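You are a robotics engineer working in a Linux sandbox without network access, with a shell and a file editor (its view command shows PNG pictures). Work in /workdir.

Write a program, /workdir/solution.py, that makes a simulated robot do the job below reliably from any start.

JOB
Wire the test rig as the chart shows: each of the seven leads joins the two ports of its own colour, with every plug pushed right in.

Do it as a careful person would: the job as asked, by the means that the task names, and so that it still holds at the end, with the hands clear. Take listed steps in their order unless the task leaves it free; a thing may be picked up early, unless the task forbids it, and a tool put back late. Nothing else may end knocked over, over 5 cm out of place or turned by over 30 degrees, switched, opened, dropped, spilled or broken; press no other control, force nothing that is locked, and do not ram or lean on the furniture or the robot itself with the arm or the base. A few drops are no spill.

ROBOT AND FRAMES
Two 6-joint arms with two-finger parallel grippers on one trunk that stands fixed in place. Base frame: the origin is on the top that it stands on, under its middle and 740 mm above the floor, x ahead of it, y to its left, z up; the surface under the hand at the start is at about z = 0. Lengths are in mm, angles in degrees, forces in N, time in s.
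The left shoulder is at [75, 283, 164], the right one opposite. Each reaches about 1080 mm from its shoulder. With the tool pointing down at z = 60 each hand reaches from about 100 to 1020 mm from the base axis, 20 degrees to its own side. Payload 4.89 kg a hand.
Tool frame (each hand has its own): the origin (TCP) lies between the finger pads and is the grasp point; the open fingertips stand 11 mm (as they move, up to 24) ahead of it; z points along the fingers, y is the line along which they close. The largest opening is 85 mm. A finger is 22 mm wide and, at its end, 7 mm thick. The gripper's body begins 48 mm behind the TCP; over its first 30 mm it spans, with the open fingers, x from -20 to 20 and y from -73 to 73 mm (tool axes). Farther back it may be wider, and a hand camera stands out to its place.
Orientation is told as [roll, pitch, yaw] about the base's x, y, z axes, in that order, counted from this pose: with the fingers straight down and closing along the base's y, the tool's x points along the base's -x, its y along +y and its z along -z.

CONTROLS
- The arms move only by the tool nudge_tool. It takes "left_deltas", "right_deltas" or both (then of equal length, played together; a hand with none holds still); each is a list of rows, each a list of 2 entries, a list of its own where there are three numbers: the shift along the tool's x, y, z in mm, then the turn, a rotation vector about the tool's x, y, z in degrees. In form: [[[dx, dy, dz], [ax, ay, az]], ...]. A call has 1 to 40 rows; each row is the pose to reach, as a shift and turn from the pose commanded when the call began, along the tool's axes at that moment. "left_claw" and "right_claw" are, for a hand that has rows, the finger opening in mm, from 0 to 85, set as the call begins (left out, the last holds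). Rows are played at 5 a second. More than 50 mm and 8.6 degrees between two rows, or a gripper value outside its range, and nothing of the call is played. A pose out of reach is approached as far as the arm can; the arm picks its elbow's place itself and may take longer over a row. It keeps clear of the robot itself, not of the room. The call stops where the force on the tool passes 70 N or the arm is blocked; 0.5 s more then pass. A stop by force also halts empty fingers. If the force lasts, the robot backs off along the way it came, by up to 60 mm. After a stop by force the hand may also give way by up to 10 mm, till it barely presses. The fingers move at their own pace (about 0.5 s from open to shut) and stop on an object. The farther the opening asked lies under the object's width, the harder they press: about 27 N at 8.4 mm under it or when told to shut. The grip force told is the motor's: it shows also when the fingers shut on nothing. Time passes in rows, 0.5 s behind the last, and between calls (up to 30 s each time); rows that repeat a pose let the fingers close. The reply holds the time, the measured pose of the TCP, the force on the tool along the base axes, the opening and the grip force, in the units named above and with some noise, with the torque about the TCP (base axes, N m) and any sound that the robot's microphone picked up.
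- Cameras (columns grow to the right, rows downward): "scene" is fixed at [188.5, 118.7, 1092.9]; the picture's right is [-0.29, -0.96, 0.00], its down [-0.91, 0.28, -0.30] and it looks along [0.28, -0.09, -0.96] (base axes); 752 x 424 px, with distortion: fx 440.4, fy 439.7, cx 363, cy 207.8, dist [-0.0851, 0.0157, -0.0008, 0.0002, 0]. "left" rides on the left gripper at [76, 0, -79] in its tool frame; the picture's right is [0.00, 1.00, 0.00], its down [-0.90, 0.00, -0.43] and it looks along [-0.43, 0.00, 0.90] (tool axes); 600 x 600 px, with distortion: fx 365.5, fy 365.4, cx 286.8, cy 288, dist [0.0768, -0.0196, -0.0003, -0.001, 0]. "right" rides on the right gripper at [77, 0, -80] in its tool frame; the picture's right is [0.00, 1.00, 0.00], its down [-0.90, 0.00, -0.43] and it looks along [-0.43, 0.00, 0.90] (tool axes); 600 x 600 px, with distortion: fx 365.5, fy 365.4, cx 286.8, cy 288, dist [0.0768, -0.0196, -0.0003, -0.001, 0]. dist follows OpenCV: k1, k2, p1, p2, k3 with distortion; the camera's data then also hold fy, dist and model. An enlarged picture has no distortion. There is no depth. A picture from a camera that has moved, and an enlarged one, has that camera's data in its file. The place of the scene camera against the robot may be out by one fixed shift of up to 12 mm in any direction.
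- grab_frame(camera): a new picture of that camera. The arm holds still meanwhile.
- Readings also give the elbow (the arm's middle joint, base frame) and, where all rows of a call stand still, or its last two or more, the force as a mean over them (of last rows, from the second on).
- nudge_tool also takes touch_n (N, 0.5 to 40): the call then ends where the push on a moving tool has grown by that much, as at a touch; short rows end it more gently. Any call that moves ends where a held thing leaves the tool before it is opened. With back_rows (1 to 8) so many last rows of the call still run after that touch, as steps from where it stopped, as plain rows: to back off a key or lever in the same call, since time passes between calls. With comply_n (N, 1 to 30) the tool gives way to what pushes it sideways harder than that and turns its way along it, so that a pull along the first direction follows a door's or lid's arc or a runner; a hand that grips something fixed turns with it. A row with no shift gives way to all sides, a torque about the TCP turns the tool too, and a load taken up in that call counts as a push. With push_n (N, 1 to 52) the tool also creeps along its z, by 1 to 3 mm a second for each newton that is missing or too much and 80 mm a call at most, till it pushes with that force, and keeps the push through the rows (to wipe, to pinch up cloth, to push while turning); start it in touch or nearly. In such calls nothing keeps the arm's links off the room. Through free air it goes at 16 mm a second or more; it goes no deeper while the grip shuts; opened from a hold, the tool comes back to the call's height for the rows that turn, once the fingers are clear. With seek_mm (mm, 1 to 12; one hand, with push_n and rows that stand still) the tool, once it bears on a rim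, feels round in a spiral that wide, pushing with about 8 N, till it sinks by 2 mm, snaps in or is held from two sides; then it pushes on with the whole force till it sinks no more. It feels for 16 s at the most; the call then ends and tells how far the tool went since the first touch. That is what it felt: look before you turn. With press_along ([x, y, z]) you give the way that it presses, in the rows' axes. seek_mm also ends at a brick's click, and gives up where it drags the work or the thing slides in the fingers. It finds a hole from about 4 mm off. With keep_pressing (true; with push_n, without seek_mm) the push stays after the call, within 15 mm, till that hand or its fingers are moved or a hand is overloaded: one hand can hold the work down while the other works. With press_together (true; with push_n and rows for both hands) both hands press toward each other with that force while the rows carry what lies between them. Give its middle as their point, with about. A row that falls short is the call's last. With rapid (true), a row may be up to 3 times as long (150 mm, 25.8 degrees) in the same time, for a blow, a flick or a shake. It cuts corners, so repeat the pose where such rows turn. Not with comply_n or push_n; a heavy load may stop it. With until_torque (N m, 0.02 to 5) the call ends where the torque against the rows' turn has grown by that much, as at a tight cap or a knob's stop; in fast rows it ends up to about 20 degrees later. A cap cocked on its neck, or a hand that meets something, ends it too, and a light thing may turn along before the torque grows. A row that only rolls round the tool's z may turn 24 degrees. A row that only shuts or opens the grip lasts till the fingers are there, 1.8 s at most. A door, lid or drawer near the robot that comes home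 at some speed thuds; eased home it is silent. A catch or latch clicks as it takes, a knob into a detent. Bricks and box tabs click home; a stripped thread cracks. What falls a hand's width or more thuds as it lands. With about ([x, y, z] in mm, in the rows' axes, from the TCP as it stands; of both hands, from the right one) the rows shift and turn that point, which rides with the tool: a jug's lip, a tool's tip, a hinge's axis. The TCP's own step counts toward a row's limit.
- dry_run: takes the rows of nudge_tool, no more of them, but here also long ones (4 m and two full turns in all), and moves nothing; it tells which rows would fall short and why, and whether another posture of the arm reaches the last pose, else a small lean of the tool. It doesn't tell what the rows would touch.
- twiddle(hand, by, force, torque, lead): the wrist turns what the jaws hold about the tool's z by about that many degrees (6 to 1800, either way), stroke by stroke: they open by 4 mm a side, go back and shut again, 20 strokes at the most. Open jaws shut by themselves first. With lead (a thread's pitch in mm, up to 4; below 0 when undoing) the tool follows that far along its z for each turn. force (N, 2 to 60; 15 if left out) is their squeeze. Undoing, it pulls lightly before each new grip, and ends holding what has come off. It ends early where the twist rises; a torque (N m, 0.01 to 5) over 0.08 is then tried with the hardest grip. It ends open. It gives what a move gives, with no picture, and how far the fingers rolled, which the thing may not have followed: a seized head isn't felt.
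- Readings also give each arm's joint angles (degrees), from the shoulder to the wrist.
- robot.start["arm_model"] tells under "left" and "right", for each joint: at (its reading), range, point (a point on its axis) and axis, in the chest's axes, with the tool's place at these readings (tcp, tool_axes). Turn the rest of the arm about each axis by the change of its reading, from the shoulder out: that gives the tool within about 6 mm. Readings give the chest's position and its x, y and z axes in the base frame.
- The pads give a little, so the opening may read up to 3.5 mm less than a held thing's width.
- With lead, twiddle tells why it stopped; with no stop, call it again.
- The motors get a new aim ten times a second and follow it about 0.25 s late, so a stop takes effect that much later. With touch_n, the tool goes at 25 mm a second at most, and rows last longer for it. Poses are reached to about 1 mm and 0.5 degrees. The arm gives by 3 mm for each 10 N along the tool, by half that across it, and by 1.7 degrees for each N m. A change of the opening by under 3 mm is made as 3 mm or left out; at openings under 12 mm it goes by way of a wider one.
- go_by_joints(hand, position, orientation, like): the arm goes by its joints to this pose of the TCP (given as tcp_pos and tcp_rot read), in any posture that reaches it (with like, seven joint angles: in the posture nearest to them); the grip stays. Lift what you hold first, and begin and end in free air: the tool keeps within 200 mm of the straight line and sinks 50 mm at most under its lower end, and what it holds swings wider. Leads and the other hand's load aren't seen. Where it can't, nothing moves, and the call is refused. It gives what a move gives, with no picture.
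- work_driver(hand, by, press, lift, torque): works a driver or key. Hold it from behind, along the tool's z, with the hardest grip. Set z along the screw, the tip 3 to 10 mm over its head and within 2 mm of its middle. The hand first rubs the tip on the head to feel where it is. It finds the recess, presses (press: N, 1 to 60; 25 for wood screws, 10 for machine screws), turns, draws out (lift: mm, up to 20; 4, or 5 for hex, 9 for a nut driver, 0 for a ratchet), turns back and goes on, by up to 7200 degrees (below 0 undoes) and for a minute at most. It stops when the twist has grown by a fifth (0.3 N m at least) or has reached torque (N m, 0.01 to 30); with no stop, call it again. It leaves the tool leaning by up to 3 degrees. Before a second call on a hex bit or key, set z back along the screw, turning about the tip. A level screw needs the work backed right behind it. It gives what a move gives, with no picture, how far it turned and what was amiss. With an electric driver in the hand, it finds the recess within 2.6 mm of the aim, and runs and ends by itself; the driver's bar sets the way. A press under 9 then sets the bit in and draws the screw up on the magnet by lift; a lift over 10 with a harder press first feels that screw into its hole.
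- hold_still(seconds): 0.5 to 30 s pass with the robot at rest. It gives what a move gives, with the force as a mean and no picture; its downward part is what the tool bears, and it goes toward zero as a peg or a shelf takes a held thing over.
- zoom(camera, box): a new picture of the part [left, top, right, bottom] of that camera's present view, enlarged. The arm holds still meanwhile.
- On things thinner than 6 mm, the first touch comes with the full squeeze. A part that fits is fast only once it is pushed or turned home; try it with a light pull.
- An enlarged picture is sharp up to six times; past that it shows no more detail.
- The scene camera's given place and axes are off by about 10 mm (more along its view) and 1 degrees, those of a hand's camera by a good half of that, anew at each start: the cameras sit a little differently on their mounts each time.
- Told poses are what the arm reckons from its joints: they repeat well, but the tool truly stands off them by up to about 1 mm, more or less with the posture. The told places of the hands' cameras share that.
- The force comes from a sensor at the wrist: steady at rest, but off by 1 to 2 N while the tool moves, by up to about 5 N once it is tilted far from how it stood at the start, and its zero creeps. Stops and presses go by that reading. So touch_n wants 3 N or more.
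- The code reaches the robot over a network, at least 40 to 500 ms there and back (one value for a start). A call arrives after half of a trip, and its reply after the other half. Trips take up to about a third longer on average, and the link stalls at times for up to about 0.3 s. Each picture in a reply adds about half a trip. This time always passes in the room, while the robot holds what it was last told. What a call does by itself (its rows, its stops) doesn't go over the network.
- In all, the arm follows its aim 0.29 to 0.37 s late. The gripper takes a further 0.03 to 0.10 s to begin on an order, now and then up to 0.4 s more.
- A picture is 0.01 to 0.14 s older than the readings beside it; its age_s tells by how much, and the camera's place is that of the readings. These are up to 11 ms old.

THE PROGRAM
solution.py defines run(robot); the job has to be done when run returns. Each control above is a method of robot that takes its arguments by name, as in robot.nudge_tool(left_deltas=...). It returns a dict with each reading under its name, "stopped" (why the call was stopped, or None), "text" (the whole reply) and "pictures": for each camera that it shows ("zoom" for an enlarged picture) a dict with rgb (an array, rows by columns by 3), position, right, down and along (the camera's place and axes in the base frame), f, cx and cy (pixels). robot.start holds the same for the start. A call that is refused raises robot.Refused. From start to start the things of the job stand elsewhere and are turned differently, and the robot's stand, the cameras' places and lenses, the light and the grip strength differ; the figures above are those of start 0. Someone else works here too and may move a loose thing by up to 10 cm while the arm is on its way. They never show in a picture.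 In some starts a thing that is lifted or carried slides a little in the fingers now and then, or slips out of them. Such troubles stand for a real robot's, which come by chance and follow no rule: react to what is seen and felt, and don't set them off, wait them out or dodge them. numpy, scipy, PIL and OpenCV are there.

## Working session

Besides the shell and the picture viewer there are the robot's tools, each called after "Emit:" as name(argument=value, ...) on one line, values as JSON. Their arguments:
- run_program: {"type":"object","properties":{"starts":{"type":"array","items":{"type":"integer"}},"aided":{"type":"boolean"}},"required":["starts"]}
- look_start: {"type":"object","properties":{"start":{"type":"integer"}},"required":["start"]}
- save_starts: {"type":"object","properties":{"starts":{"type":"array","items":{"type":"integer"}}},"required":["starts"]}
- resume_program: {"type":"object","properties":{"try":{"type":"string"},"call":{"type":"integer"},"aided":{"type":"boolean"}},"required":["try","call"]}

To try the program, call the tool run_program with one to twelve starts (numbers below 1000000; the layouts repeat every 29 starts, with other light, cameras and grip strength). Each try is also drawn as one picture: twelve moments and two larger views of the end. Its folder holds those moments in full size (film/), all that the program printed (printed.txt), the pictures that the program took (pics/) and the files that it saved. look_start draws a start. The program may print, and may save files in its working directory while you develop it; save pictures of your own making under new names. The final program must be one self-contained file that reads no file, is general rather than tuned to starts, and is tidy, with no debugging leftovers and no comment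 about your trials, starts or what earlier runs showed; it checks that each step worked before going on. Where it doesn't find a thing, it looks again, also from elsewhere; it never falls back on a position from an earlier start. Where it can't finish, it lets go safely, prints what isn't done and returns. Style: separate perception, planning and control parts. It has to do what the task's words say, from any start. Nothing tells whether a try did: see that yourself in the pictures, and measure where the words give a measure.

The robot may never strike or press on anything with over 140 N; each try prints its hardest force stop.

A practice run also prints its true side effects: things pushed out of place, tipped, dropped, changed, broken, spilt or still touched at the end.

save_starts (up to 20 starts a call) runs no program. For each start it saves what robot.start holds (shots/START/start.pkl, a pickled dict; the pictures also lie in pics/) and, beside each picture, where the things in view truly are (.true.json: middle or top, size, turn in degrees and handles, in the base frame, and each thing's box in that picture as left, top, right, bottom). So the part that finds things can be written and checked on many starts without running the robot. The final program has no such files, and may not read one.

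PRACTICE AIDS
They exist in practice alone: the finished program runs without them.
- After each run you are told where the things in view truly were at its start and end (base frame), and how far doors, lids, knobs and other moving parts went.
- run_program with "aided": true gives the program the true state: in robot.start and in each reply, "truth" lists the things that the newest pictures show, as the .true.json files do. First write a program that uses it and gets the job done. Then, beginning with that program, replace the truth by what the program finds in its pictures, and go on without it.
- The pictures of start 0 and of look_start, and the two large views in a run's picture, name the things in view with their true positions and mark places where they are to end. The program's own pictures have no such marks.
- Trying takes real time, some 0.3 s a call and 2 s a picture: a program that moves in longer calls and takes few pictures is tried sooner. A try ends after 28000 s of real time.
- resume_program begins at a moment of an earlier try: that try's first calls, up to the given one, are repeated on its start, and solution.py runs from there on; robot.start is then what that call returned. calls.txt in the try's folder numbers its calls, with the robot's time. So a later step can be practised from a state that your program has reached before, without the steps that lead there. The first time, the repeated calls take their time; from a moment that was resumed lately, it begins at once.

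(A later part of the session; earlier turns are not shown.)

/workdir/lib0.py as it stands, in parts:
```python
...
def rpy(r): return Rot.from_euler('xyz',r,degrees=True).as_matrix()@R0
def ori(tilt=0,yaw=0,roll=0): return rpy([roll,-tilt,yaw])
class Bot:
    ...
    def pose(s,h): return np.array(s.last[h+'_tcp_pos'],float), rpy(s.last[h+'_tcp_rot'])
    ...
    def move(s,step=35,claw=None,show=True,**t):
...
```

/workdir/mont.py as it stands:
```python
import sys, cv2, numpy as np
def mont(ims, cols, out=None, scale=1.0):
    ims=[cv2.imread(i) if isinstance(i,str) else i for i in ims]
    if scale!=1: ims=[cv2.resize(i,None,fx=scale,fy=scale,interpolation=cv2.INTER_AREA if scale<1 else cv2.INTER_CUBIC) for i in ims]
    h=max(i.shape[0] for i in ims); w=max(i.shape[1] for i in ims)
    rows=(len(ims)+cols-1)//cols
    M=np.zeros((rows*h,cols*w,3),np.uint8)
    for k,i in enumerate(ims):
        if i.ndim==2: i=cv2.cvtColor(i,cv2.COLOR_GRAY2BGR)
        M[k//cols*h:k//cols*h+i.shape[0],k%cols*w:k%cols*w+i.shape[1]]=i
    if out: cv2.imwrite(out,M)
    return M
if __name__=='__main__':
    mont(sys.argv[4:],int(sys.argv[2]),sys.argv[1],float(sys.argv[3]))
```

View /workdir/v/a.png

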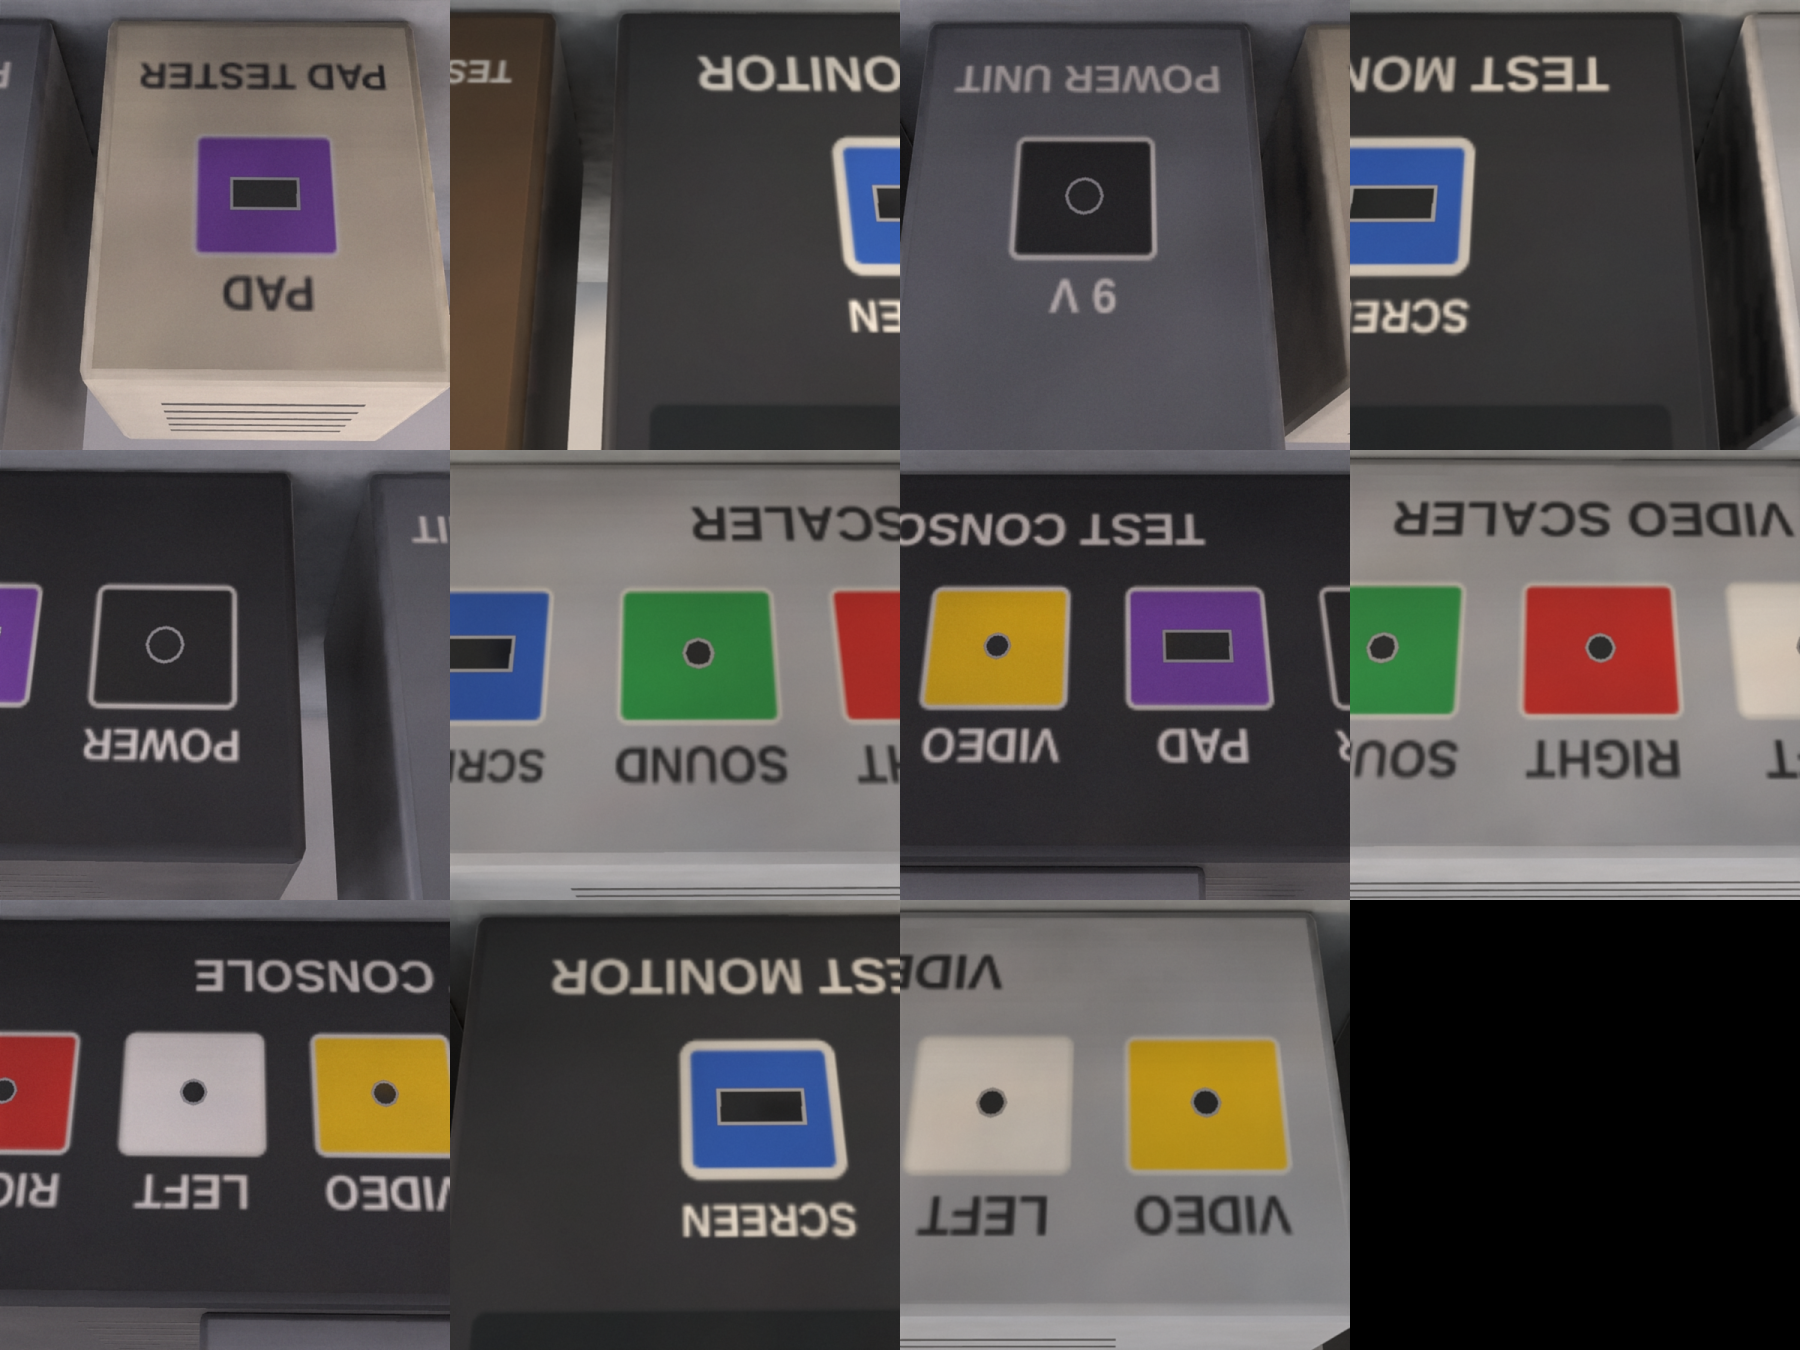

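View /workdir/v/b.png

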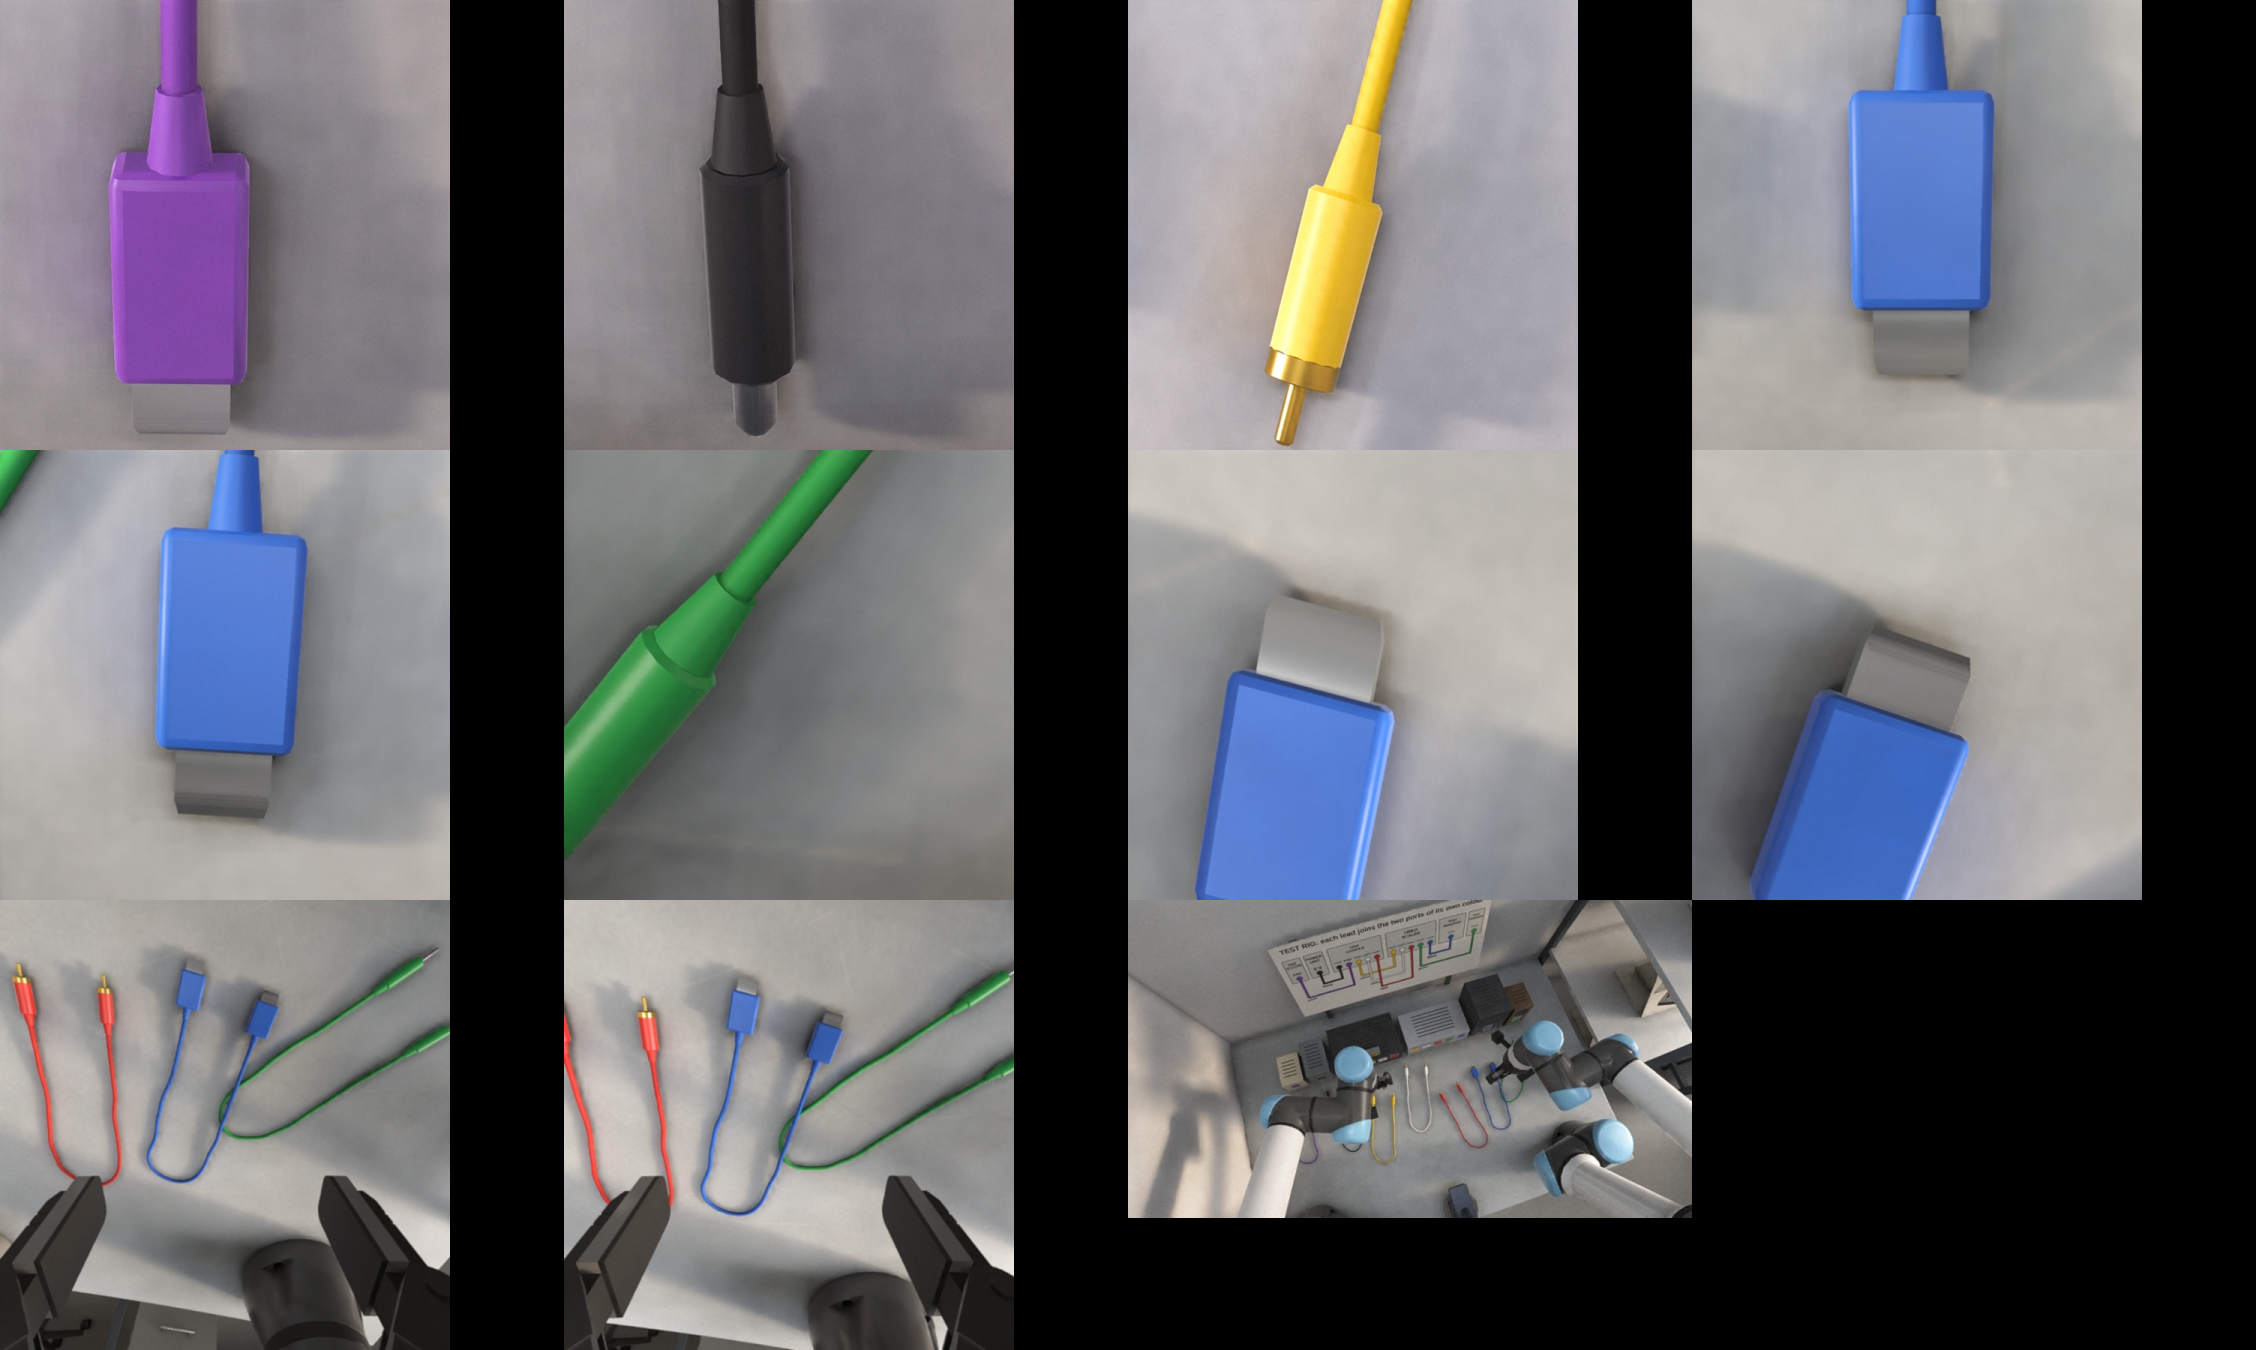

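```bash
cd /workdir; cat > rec.py <<'E'
import pickle as _pk, cv2 as _cv
class Rec:
    """dev only: logs every reply"""
    def __init__(s,robot,name='log.pkl'):
        s._r=robot; s.start=robot.start; s.Refused=robot.Refused; s._f=open(name,'wb'); s._put('start',{},robot.start)
    def _put(s,n,kw,r):
        q=dict(r); q['pictures']={c:{**p,'rgb':_cv.imencode('.png',p['rgb'])[1].tobytes()} for c,p in r.get('pictures',{}).items()}
        _pk.dump((n,kw,q),s._f); s._f.flush()
    def __getattr__(s,n):
        f=getattr(s._r,n)
        def g(**kw):
            r=f(**kw); s._put(n,kw,r); return r
        return g
def load_log(path):
    import numpy as np
    out=[]
    with open(path,'rb') as f:
        while True:
            try: n,kw,r=_pk.load(f)
            except EOFError: break
            for p in r['pictures'].values(): p['rgb']=_cv.imdecode(np.frombuffer(p['rgb'],np.uint8),1)
            out.append((n,kw,r))
    return out
E
cat lib0.py rec.py > solution.py; cat >> solution.py <<'E'
def run(robot):
    robot=Rec(robot)
    b=Bot(robot)
    def look(y,tilt,yaw,roll,dist):
        R=ori(tilt,yaw,roll); al=R@np.array([-.43,0,.903])
        cam=np.array([515,y,38])-dist*al
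        return cam-R@np.array([77,0,-80]),R
    b.move(left=([380,300,220],ori(15)),right=([380,-250,220],ori(15)))
    for yl,yr,tilt,yaw,roll,dist in [(300,-300,15,0,0,300),(300,-300,30,0,0,250),(300,-300,45,0,0,220),(300,-300,30,25,0,230),(300,-300,30,-25,0,230),(250,-250,25,0,20,240),(250,-250,25,0,-20,240),(250,-250,10,0,0,270),(200,-150,30,0,0,200),(120,-330,30,0,0,200),(370,-80,30,0,0,200),(370,0,30,0,0,200)]:
        L=look(yl,tilt,yaw,roll,dist);Rr=look(yr,tilt,-yaw,-roll,dist)
        b.move(left=L,right=Rr,show=False)
        for h in('left','right'):
            r=robot.grab_frame(camera=h); p=r['pictures'][h]; t,R=b.pose(h)
            r2=robot.zoom(camera=h,box=[137,188,437,388]);p2=r2['pictures']['zoom']
            print(h,t,np.round(R.T@(p['position']-t),2),np.round(R.T@(p2['position']-t),2),np.round(R.T@p['along'],4),np.round(R.T@p2['along'],4),p2['rgb'].shape)
            if yl==370 or yl==120: print([(t['name'],t['centre'],t.get('size')) for t in r.get('truth',[])])
    b.move(left=([380,400,220],ori(15)),right=([380,-350,150],ori(0)))
    print(robot.grab_frame(camera='right')['truth'])
E
```

```text
(no output)
```

Emit:
run_program(starts=[0], aided=true)

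```text
start 0: the program ran to its end; ended at 44 s after 63 calls; force stops 0; side effects: none; picture: runs/005_start0/film.png
truly, at the start (base frame, mm): purple rig lead middle [346.0, 410.0, 2.0]; purple rig plug middle [463.0, 443.0, 5.0], turned -90.0 degrees; purple rig plug middle [462.0, 377.0, 5.0], turned -90.0 degrees; black rig lead middle [342.0, 260.0, 3.0]; black rig plug middle [458.0, 296.0, 5.0], turned -88.0 degrees; black rig plug middle [460.0, 230.0, 5.0], turned -88.0 degrees; yellow rig lead middle [275.0, 161.0, 3.0]; yellow rig plug middle [397.0, 160.0, 6.0], turned -106.0 degrees; yellow rig plug middle [378.0, 96.0, 6.0], turned -106.0 degrees; white rig lead middle [336.0, 21.0, 3.0]; white rig plug middle [458.0, 26.0, 6.0], turned -103.0 degrees; white rig plug middle [442.0, -39.0, 6.0], turned -103.0 degrees; red rig lead middle [229.0, -114.0, 3.0]; red rig plug middle [339.0, -61.0, 6.0], turned -80.0 degrees; red rig plug middle [350.0, -126.0, 6.0], turned -80.0 degrees; blue rig lead middle [262.0, -222.0, 4.0]
truly, at the end (base frame, mm): purple rig lead middle [346.0, 410.0, 2.0]; purple rig plug middle [463.0, 443.0, 5.0], turned -90.0 degrees; purple rig plug middle [462.0, 377.0, 5.0], turned -90.0 degrees; black rig lead middle [342.0, 260.0, 3.0]; black rig plug middle [458.0, 296.0, 5.0], turned -88.0 degrees; black rig plug middle [460.0, 230.0, 5.0], turned -88.0 degrees; yellow rig lead middle [275.0, 161.0, 3.0]; yellow rig plug middle [397.0, 160.0, 6.0], turned -106.0 degrees; yellow rig plug middle [378.0, 96.0, 6.0], turned -106.0 degrees; white rig lead middle [336.0, 21.0, 3.0]; white rig plug middle [458.0, 26.0, 6.0], turned -103.0 degrees; white rig plug middle [442.0, -39.0, 6.0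], turned -103.0 degrees; red rig lead middle [229.0, -114.0, 3.0]; red rig plug middle [339.0, -61.0, 6.0], turned -80.0 degrees; red rig plug middle [350.0, -126.0, 6.0], turned -80.0 degrees; blue rig lead middle [262.0, -222.0, 4.0]
 -0.2, 0.1] F [1.2, -0.6, 0.3] M [0.07, 0.18, 0.01] w 85.2 0.1 None [] 2.0s
[{'name': 'purple rig lead', 'centre': [346.0, 410.0, 2.0], 'corners': [[274.0, 431.0, 2.0], [269.0, 387.0, 2.0], [441.0, 377.0, 5.0], [442.0, 443.0, 5.0]], 'top_z': 5.0}, {'name': 'purple rig plug', 'centre': [463.0, 443.0, 5.0], 'size': [16.0, 9.0, 46.0], 'yaw': -90.0, 'tilt': 90, 'foot_top_z': [0.0, 9.0]}, {'name': 'purple rig plug', 'centre': [462.0, 377.0, 5.0], 'size': [16.0, 9.0, 46.0], 'yaw': -90.0, 'tilt': 90, 'foot_top_z': [0.0, 9.0]}, {'name': 'black rig lead', 'centre': [342.0, 260.0, 3.0], 'corners': [[264.0, 277.0, 2.0], [267.0, 240.0, 2.0], [439.0, 230.0, 5.0], [437.0, 296.0, 5.0]], 'top_z': 5.0}, {'name': 'black rig plug', 'centre': [458.0, 296.0, 5.0], 'size': [10.0, 10.0, 46.0], 'yaw': -88.0, 'tilt': 90, 'foot_top_z': [0.0, 10.0]}, {'name': 'black rig plug', 'centre': [460.0, 230.0, 5.0], 'size': [10.0, 10.0, 46.0], 'yaw': -88.0, 'tilt': 90, 'foot_top_z': [0.0, 10.0]}, {'name': 'yellow rig lead', 'centre': [275.0, 161.0, 3.0], 'corners': [[195.0, 159.0, 2.0], [358.0, 102.0, 6.0], [376.0, 166.0, 6.0], [212.0, 200.0, 2.0]], 'top_z': 6.0}, {'name': 'yellow rig plug', 'centre': [397.0, 160.0, 6.0], 'size': [11.0, 11.0, 47.0], 'yaw': -106.0, 'tilt': 90, 'foot_top_z': [0.0, 11.0]}, {'name': 'yellow rig plug', 'centre': [378.0, 96.0, 6.0], 'size': [11.0, 11.0, 47.0], 'yaw': -106.0, 'tilt': 90, 'foot_top_z': [0.0, 11.0]}, {'name': 'white rig lead', 'centre': [336.0, 21.0, 3.0], 'corners': [[258.0, 21.0, 2.0], [421.0, -34.0, 6.0], [437.0, 30.0, 6.0], [265.0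, 57.0, 2.0]], 'top_z': 6.0}, {'name': 'white rig plug', 'centre': [458.0, 26.0, 6.0], 'size': [11.0, 11.0, 47.0], 'yaw': -103.0, 'tilt': 90, 'foot_top_z': [0.0, 11.0]}, {'name': 'white rig plug', 'centre': [442.0, -39.0, 6.0], 'size': [11.0, 11.0, 47.0], 'yaw': -103.0, 'tilt': 90, 'foot_top_z': [0.0, 11.0]}, {'name': 'red rig lead', 'centre': [229.0, -114.0, 3.0], 'corners': [[157.0, -103.0, 2.0], [159.0, -150.0, 2.0], [329.0, -130.0, 6.0], [318.0, -65.0, 6.0]], 'top_z': 6.0}, {'name': 'red rig plug', 'centre': [339.0, -61.0, 6.0], 'size': [11.0, 11.0, 47.0], 'yaw': -80.0, 'tilt': 90, 'foot_top_z': [0.0, 11.0]}, {'name': 'red rig plug', 'centre': [350.0, -126.0, 6.0], 'size': [11.0, 11.0, 47.0], 'yaw': -80.0, 'tilt': 90, 'foot_top_z': [0.0, 11.0]}, {'name': 'blue rig lead', 'centre': [262.0, -222.0, 4.0], 'corners': [[185.0, -240.0, 2.0], [355.0, -259.0, 6.0], [361.0, -194.0, 5.0], [189.0, -194.0, 2.0]], 'top_z': 6.0}]
```

```bash
cd /workdir; ls runs/005_start0; cut -c1-260 runs/005_start0/printed.txt; python3 -c "
from rec import *
from mont import *
L=load_log('runs/005_start0/log.pkl')
names={}
for n,kw,r in L:
    for t in r.get('truth',[]): names[t['name']]=t
for k,t in names.items(): print(t)
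ims=[r['pictures'][kw['camera']]['rgb'][:,:,::-1] for n,kw,r in L if n=='grab_frame']
mont(ims[:24],6,'v/a.png',0.5)
"
```

```text
calls.txt
film
film.png
log.pkl
pics
printed.txt
solution.py
2.2 left [379.4, 300.1, 219.7] [0.2, -14.9, -0.1] F [-0.5, -0.2, 0.1] M [0.03, -0.08, 0.02] w 85.2 0.0 None [] 1.3s
2.2 right [379.6, -250.6, 219.3] [-0.1, -14.9, 0.1] F [0.2, -0.5, 0.3] M [0.06, 0.04, 0.01] w 85.2 0.0 None [] 1.3s
left [415.9 300.4 208.9] [ 75.93  -0.44 -79.04] [ 76.03  -0.44 -79.07] [-0.4311  0.0013  0.9023] [-0.4316  0.0013  0.9021] (600, 600, 3)
right [ 415.8 -299.8  209.5] [ 76.86   0.27 -80.2 ] [ 76.86   0.27 -80.2 ] [-4.323e-01 -1.000e-04  9.018e-01] [-4.323e-01 -1.000e-04  9.018e-01] (600, 600, 3)
left [415.9 299.7 150.1] [ 76.41  -0.55 -78.74] [ 76.41  -0.55 -78.74] [-0.4307  0.0012  0.9025] [-0.4299  0.0012  0.9028] (600, 600, 3)
right [ 416.  -299.2  149.3] [ 76.7    0.14 -80.03] [ 76.7    0.14 -80.03] [-0.4291  0.0013  0.9033] [-0.4291  0.0013  0.9033] (600, 600, 3)
left [416.8 299.8 127.5] [ 76.41  -0.58 -78.6 ] [ 76.41  -0.58 -78.6 ] [-0.4315  0.0018  0.9021] [-0.4314  0.0017  0.9021] (600, 600, 3)
right [ 417.2 -299.7  127.3] [ 7.674e+01 -4.000e-02 -8.025e+01] [ 7.674e+01 -4.000e-02 -8.025e+01] [-0.4308  0.0024  0.9025] [-0.4307  0.0024  0.9025] (600, 600, 3)
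left [439.8 265.2 137.6] [ 76.39  -0.61 -79.05] [ 76.4   -0.52 -78.95] [-0.4312  0.0017  0.9022] [-0.4312  0.0012  0.9022] (600, 600, 3)
right [ 439.1 -264.8  138. ] [ 76.56  -0.15 -80.38] [ 76.56  -0.15 -80.38] [-0.4303  0.0023  0.9027] [-0.4304  0.0024  0.9027] (600, 600, 3)
left [440.5 334.6 138.1] [ 76.11  -0.09 -78.31] [ 76.07  -0.18 -78.29] [-0.4304  0.0019  0.9027] [-0.4301  0.0027  0.9028] (600, 600, 3)
right [ 440.3 -335.4  137.2] [ 76.08   0.25 -79.84] [ 76.08   0.25 -79.84] [-4.296e-01 -9.000e-04  9.030e-01] [-4.295e-01 -9.000e-04  9.030e-01] (600, 600, 3)
left [437.3 203.3 142.2] [ 76.12  -0.13 -79.29] [ 7.612e+01 -4.000e-02 -7.926e+01] [-4.301e-01  7.000e-04  9.029e-01] [-4.301e-01  2.000e-04  9.028e-01] (600, 600, 3)
right [ 437.4 -203.2  142.5] [ 76.45   0.2  -80.07] [ 76.41   0.17 -80.16] [-4.306e-01  9.000e-04  9.025e-01] [-0.4306  0.001   0.9024] (600, 600, 3)
left [436.6 296.6 143.9] [ 75.95  -0.53 -78.93] [ 75.95  -0.63 -78.9 ] [-0.4292  0.0028  0.9031] [-0.4291  0.0036  0.9032] (600, 600, 3)
right [ 437.3 -296.3  143.2] [ 76.81   0.52 -79.77] [ 76.81   0.52 -79.77] [-0.4292 -0.0018  0.9032] [-0.4291 -0.0018  0.9033] (600, 600, 3)
left [447.6 249.9 192.4] [ 75.68  -0.31 -79.4 ] [ 75.68  -0.21 -79.4 ] [-4.305e-01 -4.000e-04  9.026e-01] [-0.4311 -0.0012  0.9024] (600, 600, 3)
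right [ 447.8 -250.1  192.8] [ 76.91  -0.26 -80.14] [ 76.91  -0.26 -80.14] [-0.4306  0.0028  0.9025] [-0.4306  0.0028  0.9025] (600, 600, 3)
left [457.  200.1 121.1] [ 75.73  -0.82 -78.34] [ 75.68  -0.83 -78.43] [-4.288e-01  6.000e-04  9.034e-01] [-4.285e-01  1.000e-04  9.035e-01] (600, 600, 3)
right [ 456.3 -149.9  120.5] [ 76.59  -0.3  -80.1 ] [ 76.59  -0.3  -80.1 ] [-0.4301  0.0044  0.9027] [-0.4301  0.0044  0.9027] (600, 600, 3)
left [457.  120.2 120.3] [ 76.2   -0.61 -79.21] [ 76.15  -0.51 -79.3 ] [-4.298e-01  4.000e-04  9.030e-01] [-0.4299 -0.      0.9029] (600, 600, 3)
[('purple rig lead', [346.0, 410.0, 2.0], None), ('purple rig plug', [463.0, 443.0, 5.0], [16.0, 9.0, 46.0]), ('purple rig plug', [462.0, 377.0, 5.0], [16.0, 9.0, 46.0]), ('black rig lead', [342.0, 260.0, 3.0], None), ('black rig plug', [458.0, 296.0, 5.0], [1
right [ 458.1 -330.3  120. ] [ 76.72   0.8  -80.32] [ 76.72   0.8  -80.32] [-0.4302 -0.0016  0.9027] [-0.43   -0.0016  0.9028] (600, 600, 3)
[('purple rig lead', [346.0, 410.0, 2.0], None), ('purple rig plug', [463.0, 443.0, 5.0], [16.0, 9.0, 46.0]), ('purple rig plug', [462.0, 377.0, 5.0], [16.0, 9.0, 46.0]), ('black rig lead', [342.0, 260.0, 3.0], None), ('black rig plug', [458.0, 296.0, 5.0], [1
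left [456.3 370.3 120.5] [ 75.58  -1.12 -79.08] [ 75.44  -1.42 -79.11] [-0.43    0.0039  0.9029] [-0.43    0.0046  0.9028] (600, 600, 3)
[('purple rig lead', [346.0, 410.0, 2.0], None), ('purple rig plug', [463.0, 443.0, 5.0], [16.0, 9.0, 46.0]), ('purple rig plug', [462.0, 377.0, 5.0], [16.0, 9.0, 46.0]), ('black rig lead', [342.0, 260.0, 3.0], None), ('black rig plug', [458.0, 296.0, 5.0], [1
right [456.6 -79.  120.4] [ 76.81  -0.6  -80.24] [ 76.81  -0.6  -80.24] [-4.310e-01  3.000e-04  9.023e-01] [-4.309e-01  4.000e-04  9.024e-01] (600, 600, 3)
[('purple rig lead', [346.0, 410.0, 2.0], None), ('purple rig plug', [463.0, 443.0, 5.0], [16.0, 9.0, 46.0]), ('purple rig plug', [462.0, 377.0, 5.0], [16.0, 9.0, 46.0]), ('black rig lead', [342.0, 260.0, 3.0], None), ('black rig plug', [458.0, 296.0, 5.0], [1
left [457.6 369.  120.6] [ 7.589e+01 -6.000e-02 -7.925e+01] [ 7.589e+01 -6.000e-02 -7.925e+01] [-0.4304 -0.      0.9027] [-4.303e-01 -2.000e-04  9.028e-01] (600, 600, 3)
[('purple rig lead', [346.0, 410.0, 2.0], None), ('purple rig plug', [463.0, 443.0, 5.0], [16.0, 9.0, 46.0]), ('purple rig plug', [462.0, 377.0, 5.0], [16.0, 9.0, 46.0]), ('black rig lead', [342.0, 260.0, 3.0], None), ('black rig plug', [458.0, 296.0, 5.0], [1
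right [ 4.572e+02 -4.000e-01  1.206e+02] [ 7.657e+01  1.000e-02 -7.987e+01] [ 7.652e+01  1.000e-02 -7.996e+01] [-0.4309  0.0023  0.9024] [-0.431   0.0024  0.9023] (600, 600, 3)
[('purple rig lead', [346.0, 410.0, 2.0], None), ('purple rig plug', [463.0, 443.0, 5.0], [16.0, 9.0, 46.0]), ('purple rig plug', [462.0, 377.0, 5.0], [16.0, 9.0, 46.0]), ('black rig lead', [342.0, 260.0, 3.0], None), ('black rig plug', [458.0, 296.0, 5.0], [1
43.4 left [380.0, 400.3, 220.2] [-0.1, -14.9, 0.1] F [-0.4, 0.3, -0.3] M [-0.03, -0.08, -0.01] w 85.2 0.0 None [] 2.0s
43.4 right [379.4, -350.1, 149.2] [0.5, -0.2, 0.1] F [1.2, -0.6, 0.3] M [0.07, 0.18, 0.01] w 85.2 0.1 None [] 2.0s
[{'name': 'purple rig lead', 'centre': [346.0, 410.0, 2.0], 'corners': [[274.0, 431.0, 2.0], [269.0, 387.0, 2.0], [441.0, 377.0, 5.0], [442.0, 443.0, 5.0]], 'top_z': 5.0}, {'name': 'purple rig plug', 'centre': [463.0, 443.0, 5.0], 'size': [16.0, 9.0, 46.0], 'y
{'name': 'purple rig lead', 'centre': [346.0, 410.0, 2.0], 'corners': [[274.0, 431.0, 2.0], [269.0, 387.0, 2.0], [441.0, 377.0, 5.0], [442.0, 443.0, 5.0]], 'top_z': 5.0}
{'name': 'purple rig plug', 'centre': [462.0, 377.0, 5.0], 'size': [16.0, 9.0, 46.0], 'yaw': -90.0, 'tilt': 90, 'foot_top_z': [0.0, 9.0]}
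{'name': 'black rig lead', 'centre': [342.0, 260.0, 3.0], 'corners': [[264.0, 277.0, 2.0], [267.0, 240.0, 2.0], [439.0, 230.0, 5.0], [437.0, 296.0, 5.0]], 'top_z': 5.0}
{'name': 'black rig plug', 'centre': [460.0, 230.0, 5.0], 'size': [10.0, 10.0, 46.0], 'yaw': -88.0, 'tilt': 90, 'foot_top_z': [0.0, 10.0]}
{'name': 'yellow rig lead', 'centre': [275.0, 161.0, 3.0], 'corners': [[195.0, 159.0, 2.0], [358.0, 102.0, 6.0], [376.0, 166.0, 6.0], [212.0, 200.0, 2.0]], 'top_z': 6.0}
{'name': 'yellow rig plug', 'centre': [378.0, 96.0, 6.0], 'size': [11.0, 11.0, 47.0], 'yaw': -106.0, 'tilt': 90, 'foot_top_z': [0.0, 11.0]}
{'name': 'white rig lead', 'centre': [336.0, 21.0, 3.0], 'corners': [[258.0, 21.0, 2.0], [421.0, -34.0, 6.0], [437.0, 30.0, 6.0], [265.0, 57.0, 2.0]], 'top_z': 6.0}
{'name': 'white rig plug', 'centre': [442.0, -39.0, 6.0], 'size': [11.0, 11.0, 47.0], 'yaw': -103.0, 'tilt': 90, 'foot_top_z': [0.0, 11.0]}
{'name': 'red rig lead', 'centre': [229.0, -114.0, 3.0], 'corners': [[157.0, -103.0, 2.0], [159.0, -150.0, 2.0], [329.0, -130.0, 6.0], [318.0, -65.0, 6.0]], 'top_z': 6.0}
{'name': 'red rig plug', 'centre': [350.0, -126.0, 6.0], 'size': [11.0, 11.0, 47.0], 'yaw': -80.0, 'tilt': 90, 'foot_top_z': [0.0, 11.0]}
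{'name': 'blue rig lead', 'centre': [262.0, -222.0, 4.0], 'corners': [[185.0, -240.0, 2.0], [355.0, -259.0, 6.0], [361.0, -194.0, 5.0], [189.0, -194.0, 2.0]], 'top_z': 6.0}
```

View /workdir/v/a.png

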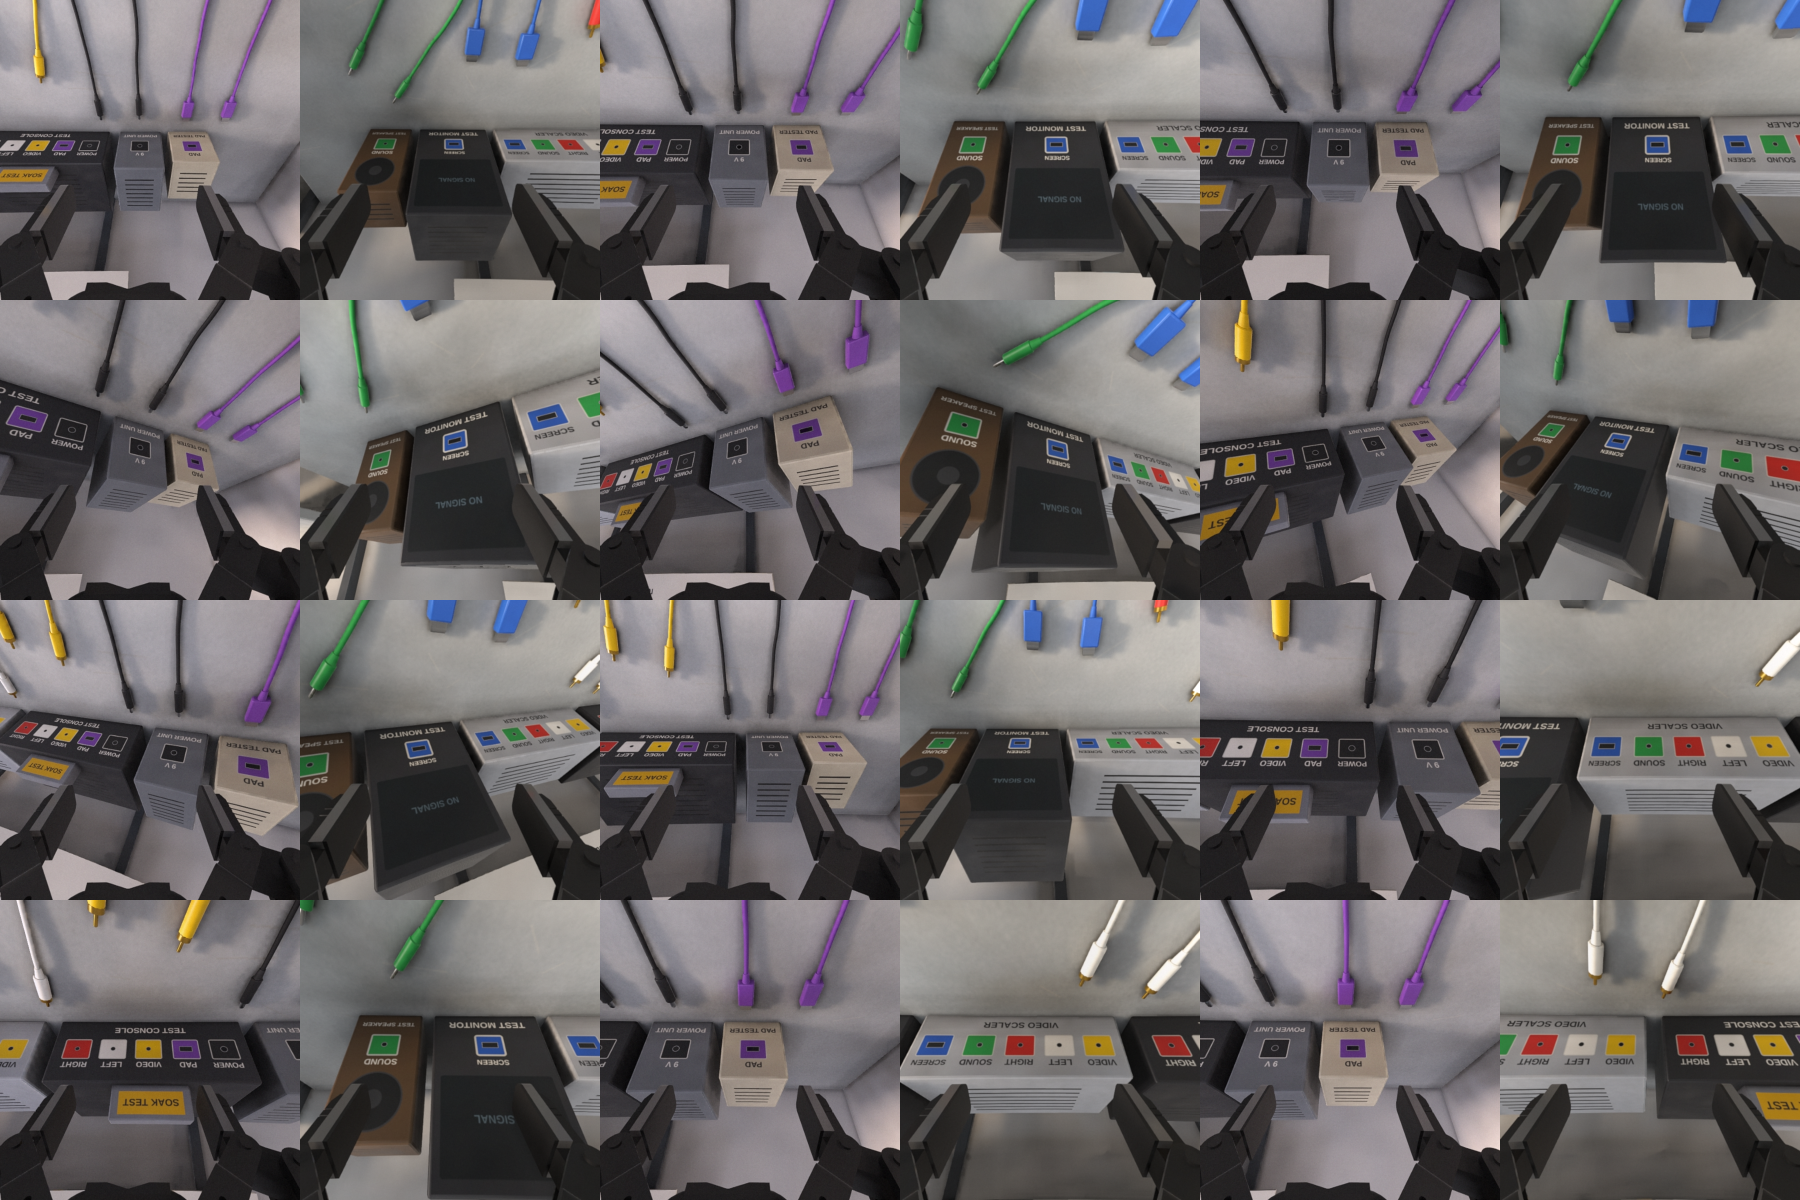

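```bash
cd /workdir; cat > exp1.py <<'E'
from rec import *; from lib0 import *; from mont import mont
import cv2
np.set_printoptions(precision=2,suppress=True,linewidth=200)
class View:
    def __init__(s,p,tool):
        s.rgb=p['rgb']; s.c0=np.array(p['position']); A=np.array([p['right'],p['down'],p['along']]).T
        U,_,Vt=np.linalg.svd(A); s.A0=U@Vt
        s.f=np.array([p['f'],p.get('fy',p['f'])]); s.pp=np.array([p['cx'],p['cy']]); s.dist=p.get('dist',np.zeros(5)); s.tool=tool
        s.c,s.A=s.c0,s.A0; s.k=1
    def proj(s,P,c=None,A=None,k=None):
        c=s.c if c is None else c; A=s.A if A is None else A; k=s.k if k is None else k
        d=(np.asarray(P)-c)@A; z=np.maximum(d[...,2],1); x,y=k*d[...,0]/z,k*d[...,1]/z
        k1,k2,p1,p2,k3=s.dist; r=np.minimum(x*x+y*y,2); g=1+r*(k1+r*(k2+r*k3))
        return np.stack([x*g+2*p1*x*y+p2*(r+2*x*x),y*g+p1*(r+2*y*y)+2*p2*x*y],-1)*s.f+s.pp
    def sample(s,P):
        u=s.proj(P).astype(np.float32)
        return cv2.remap(s.rgb,u[...,0],u[...,1],cv2.INTER_LINEAR)
def views(path):
    out=[];last=None
    for n,kw,r in load_log(path):
        if 'left_tcp_pos' in r: last=r
        if n in('grab_frame','zoom') and kw['camera']!='scene':
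            h=kw['camera']; v=View(list(r['pictures'].values())[0],(np.array(last[h+'_tcp_pos']),rpy(last[h+'_tcp_rot']))); v.h=h; v.zoom=n=='zoom'; out.append(v)
    return out
def grid(X,y0,y1,z0,z1,s):
    y,z=np.meshgrid(np.arange(y0,y1,-s),np.arange(z0,z1,-s)); return np.stack([np.full_like(y,X,dtype=float),y,z],-1)
if __name__=='__main__':
    V=views('runs/005_start0/log.pkl')
    ims=[v.sample(grid(515,450,-450,90,-10,0.5))[:,:,::-1] for v in V if not v.zoom]
    mont(ims[0:6]+ims[-7:-3],1,'v/a.png')
E
python3 exp1.py
```

```text
(no output)
```

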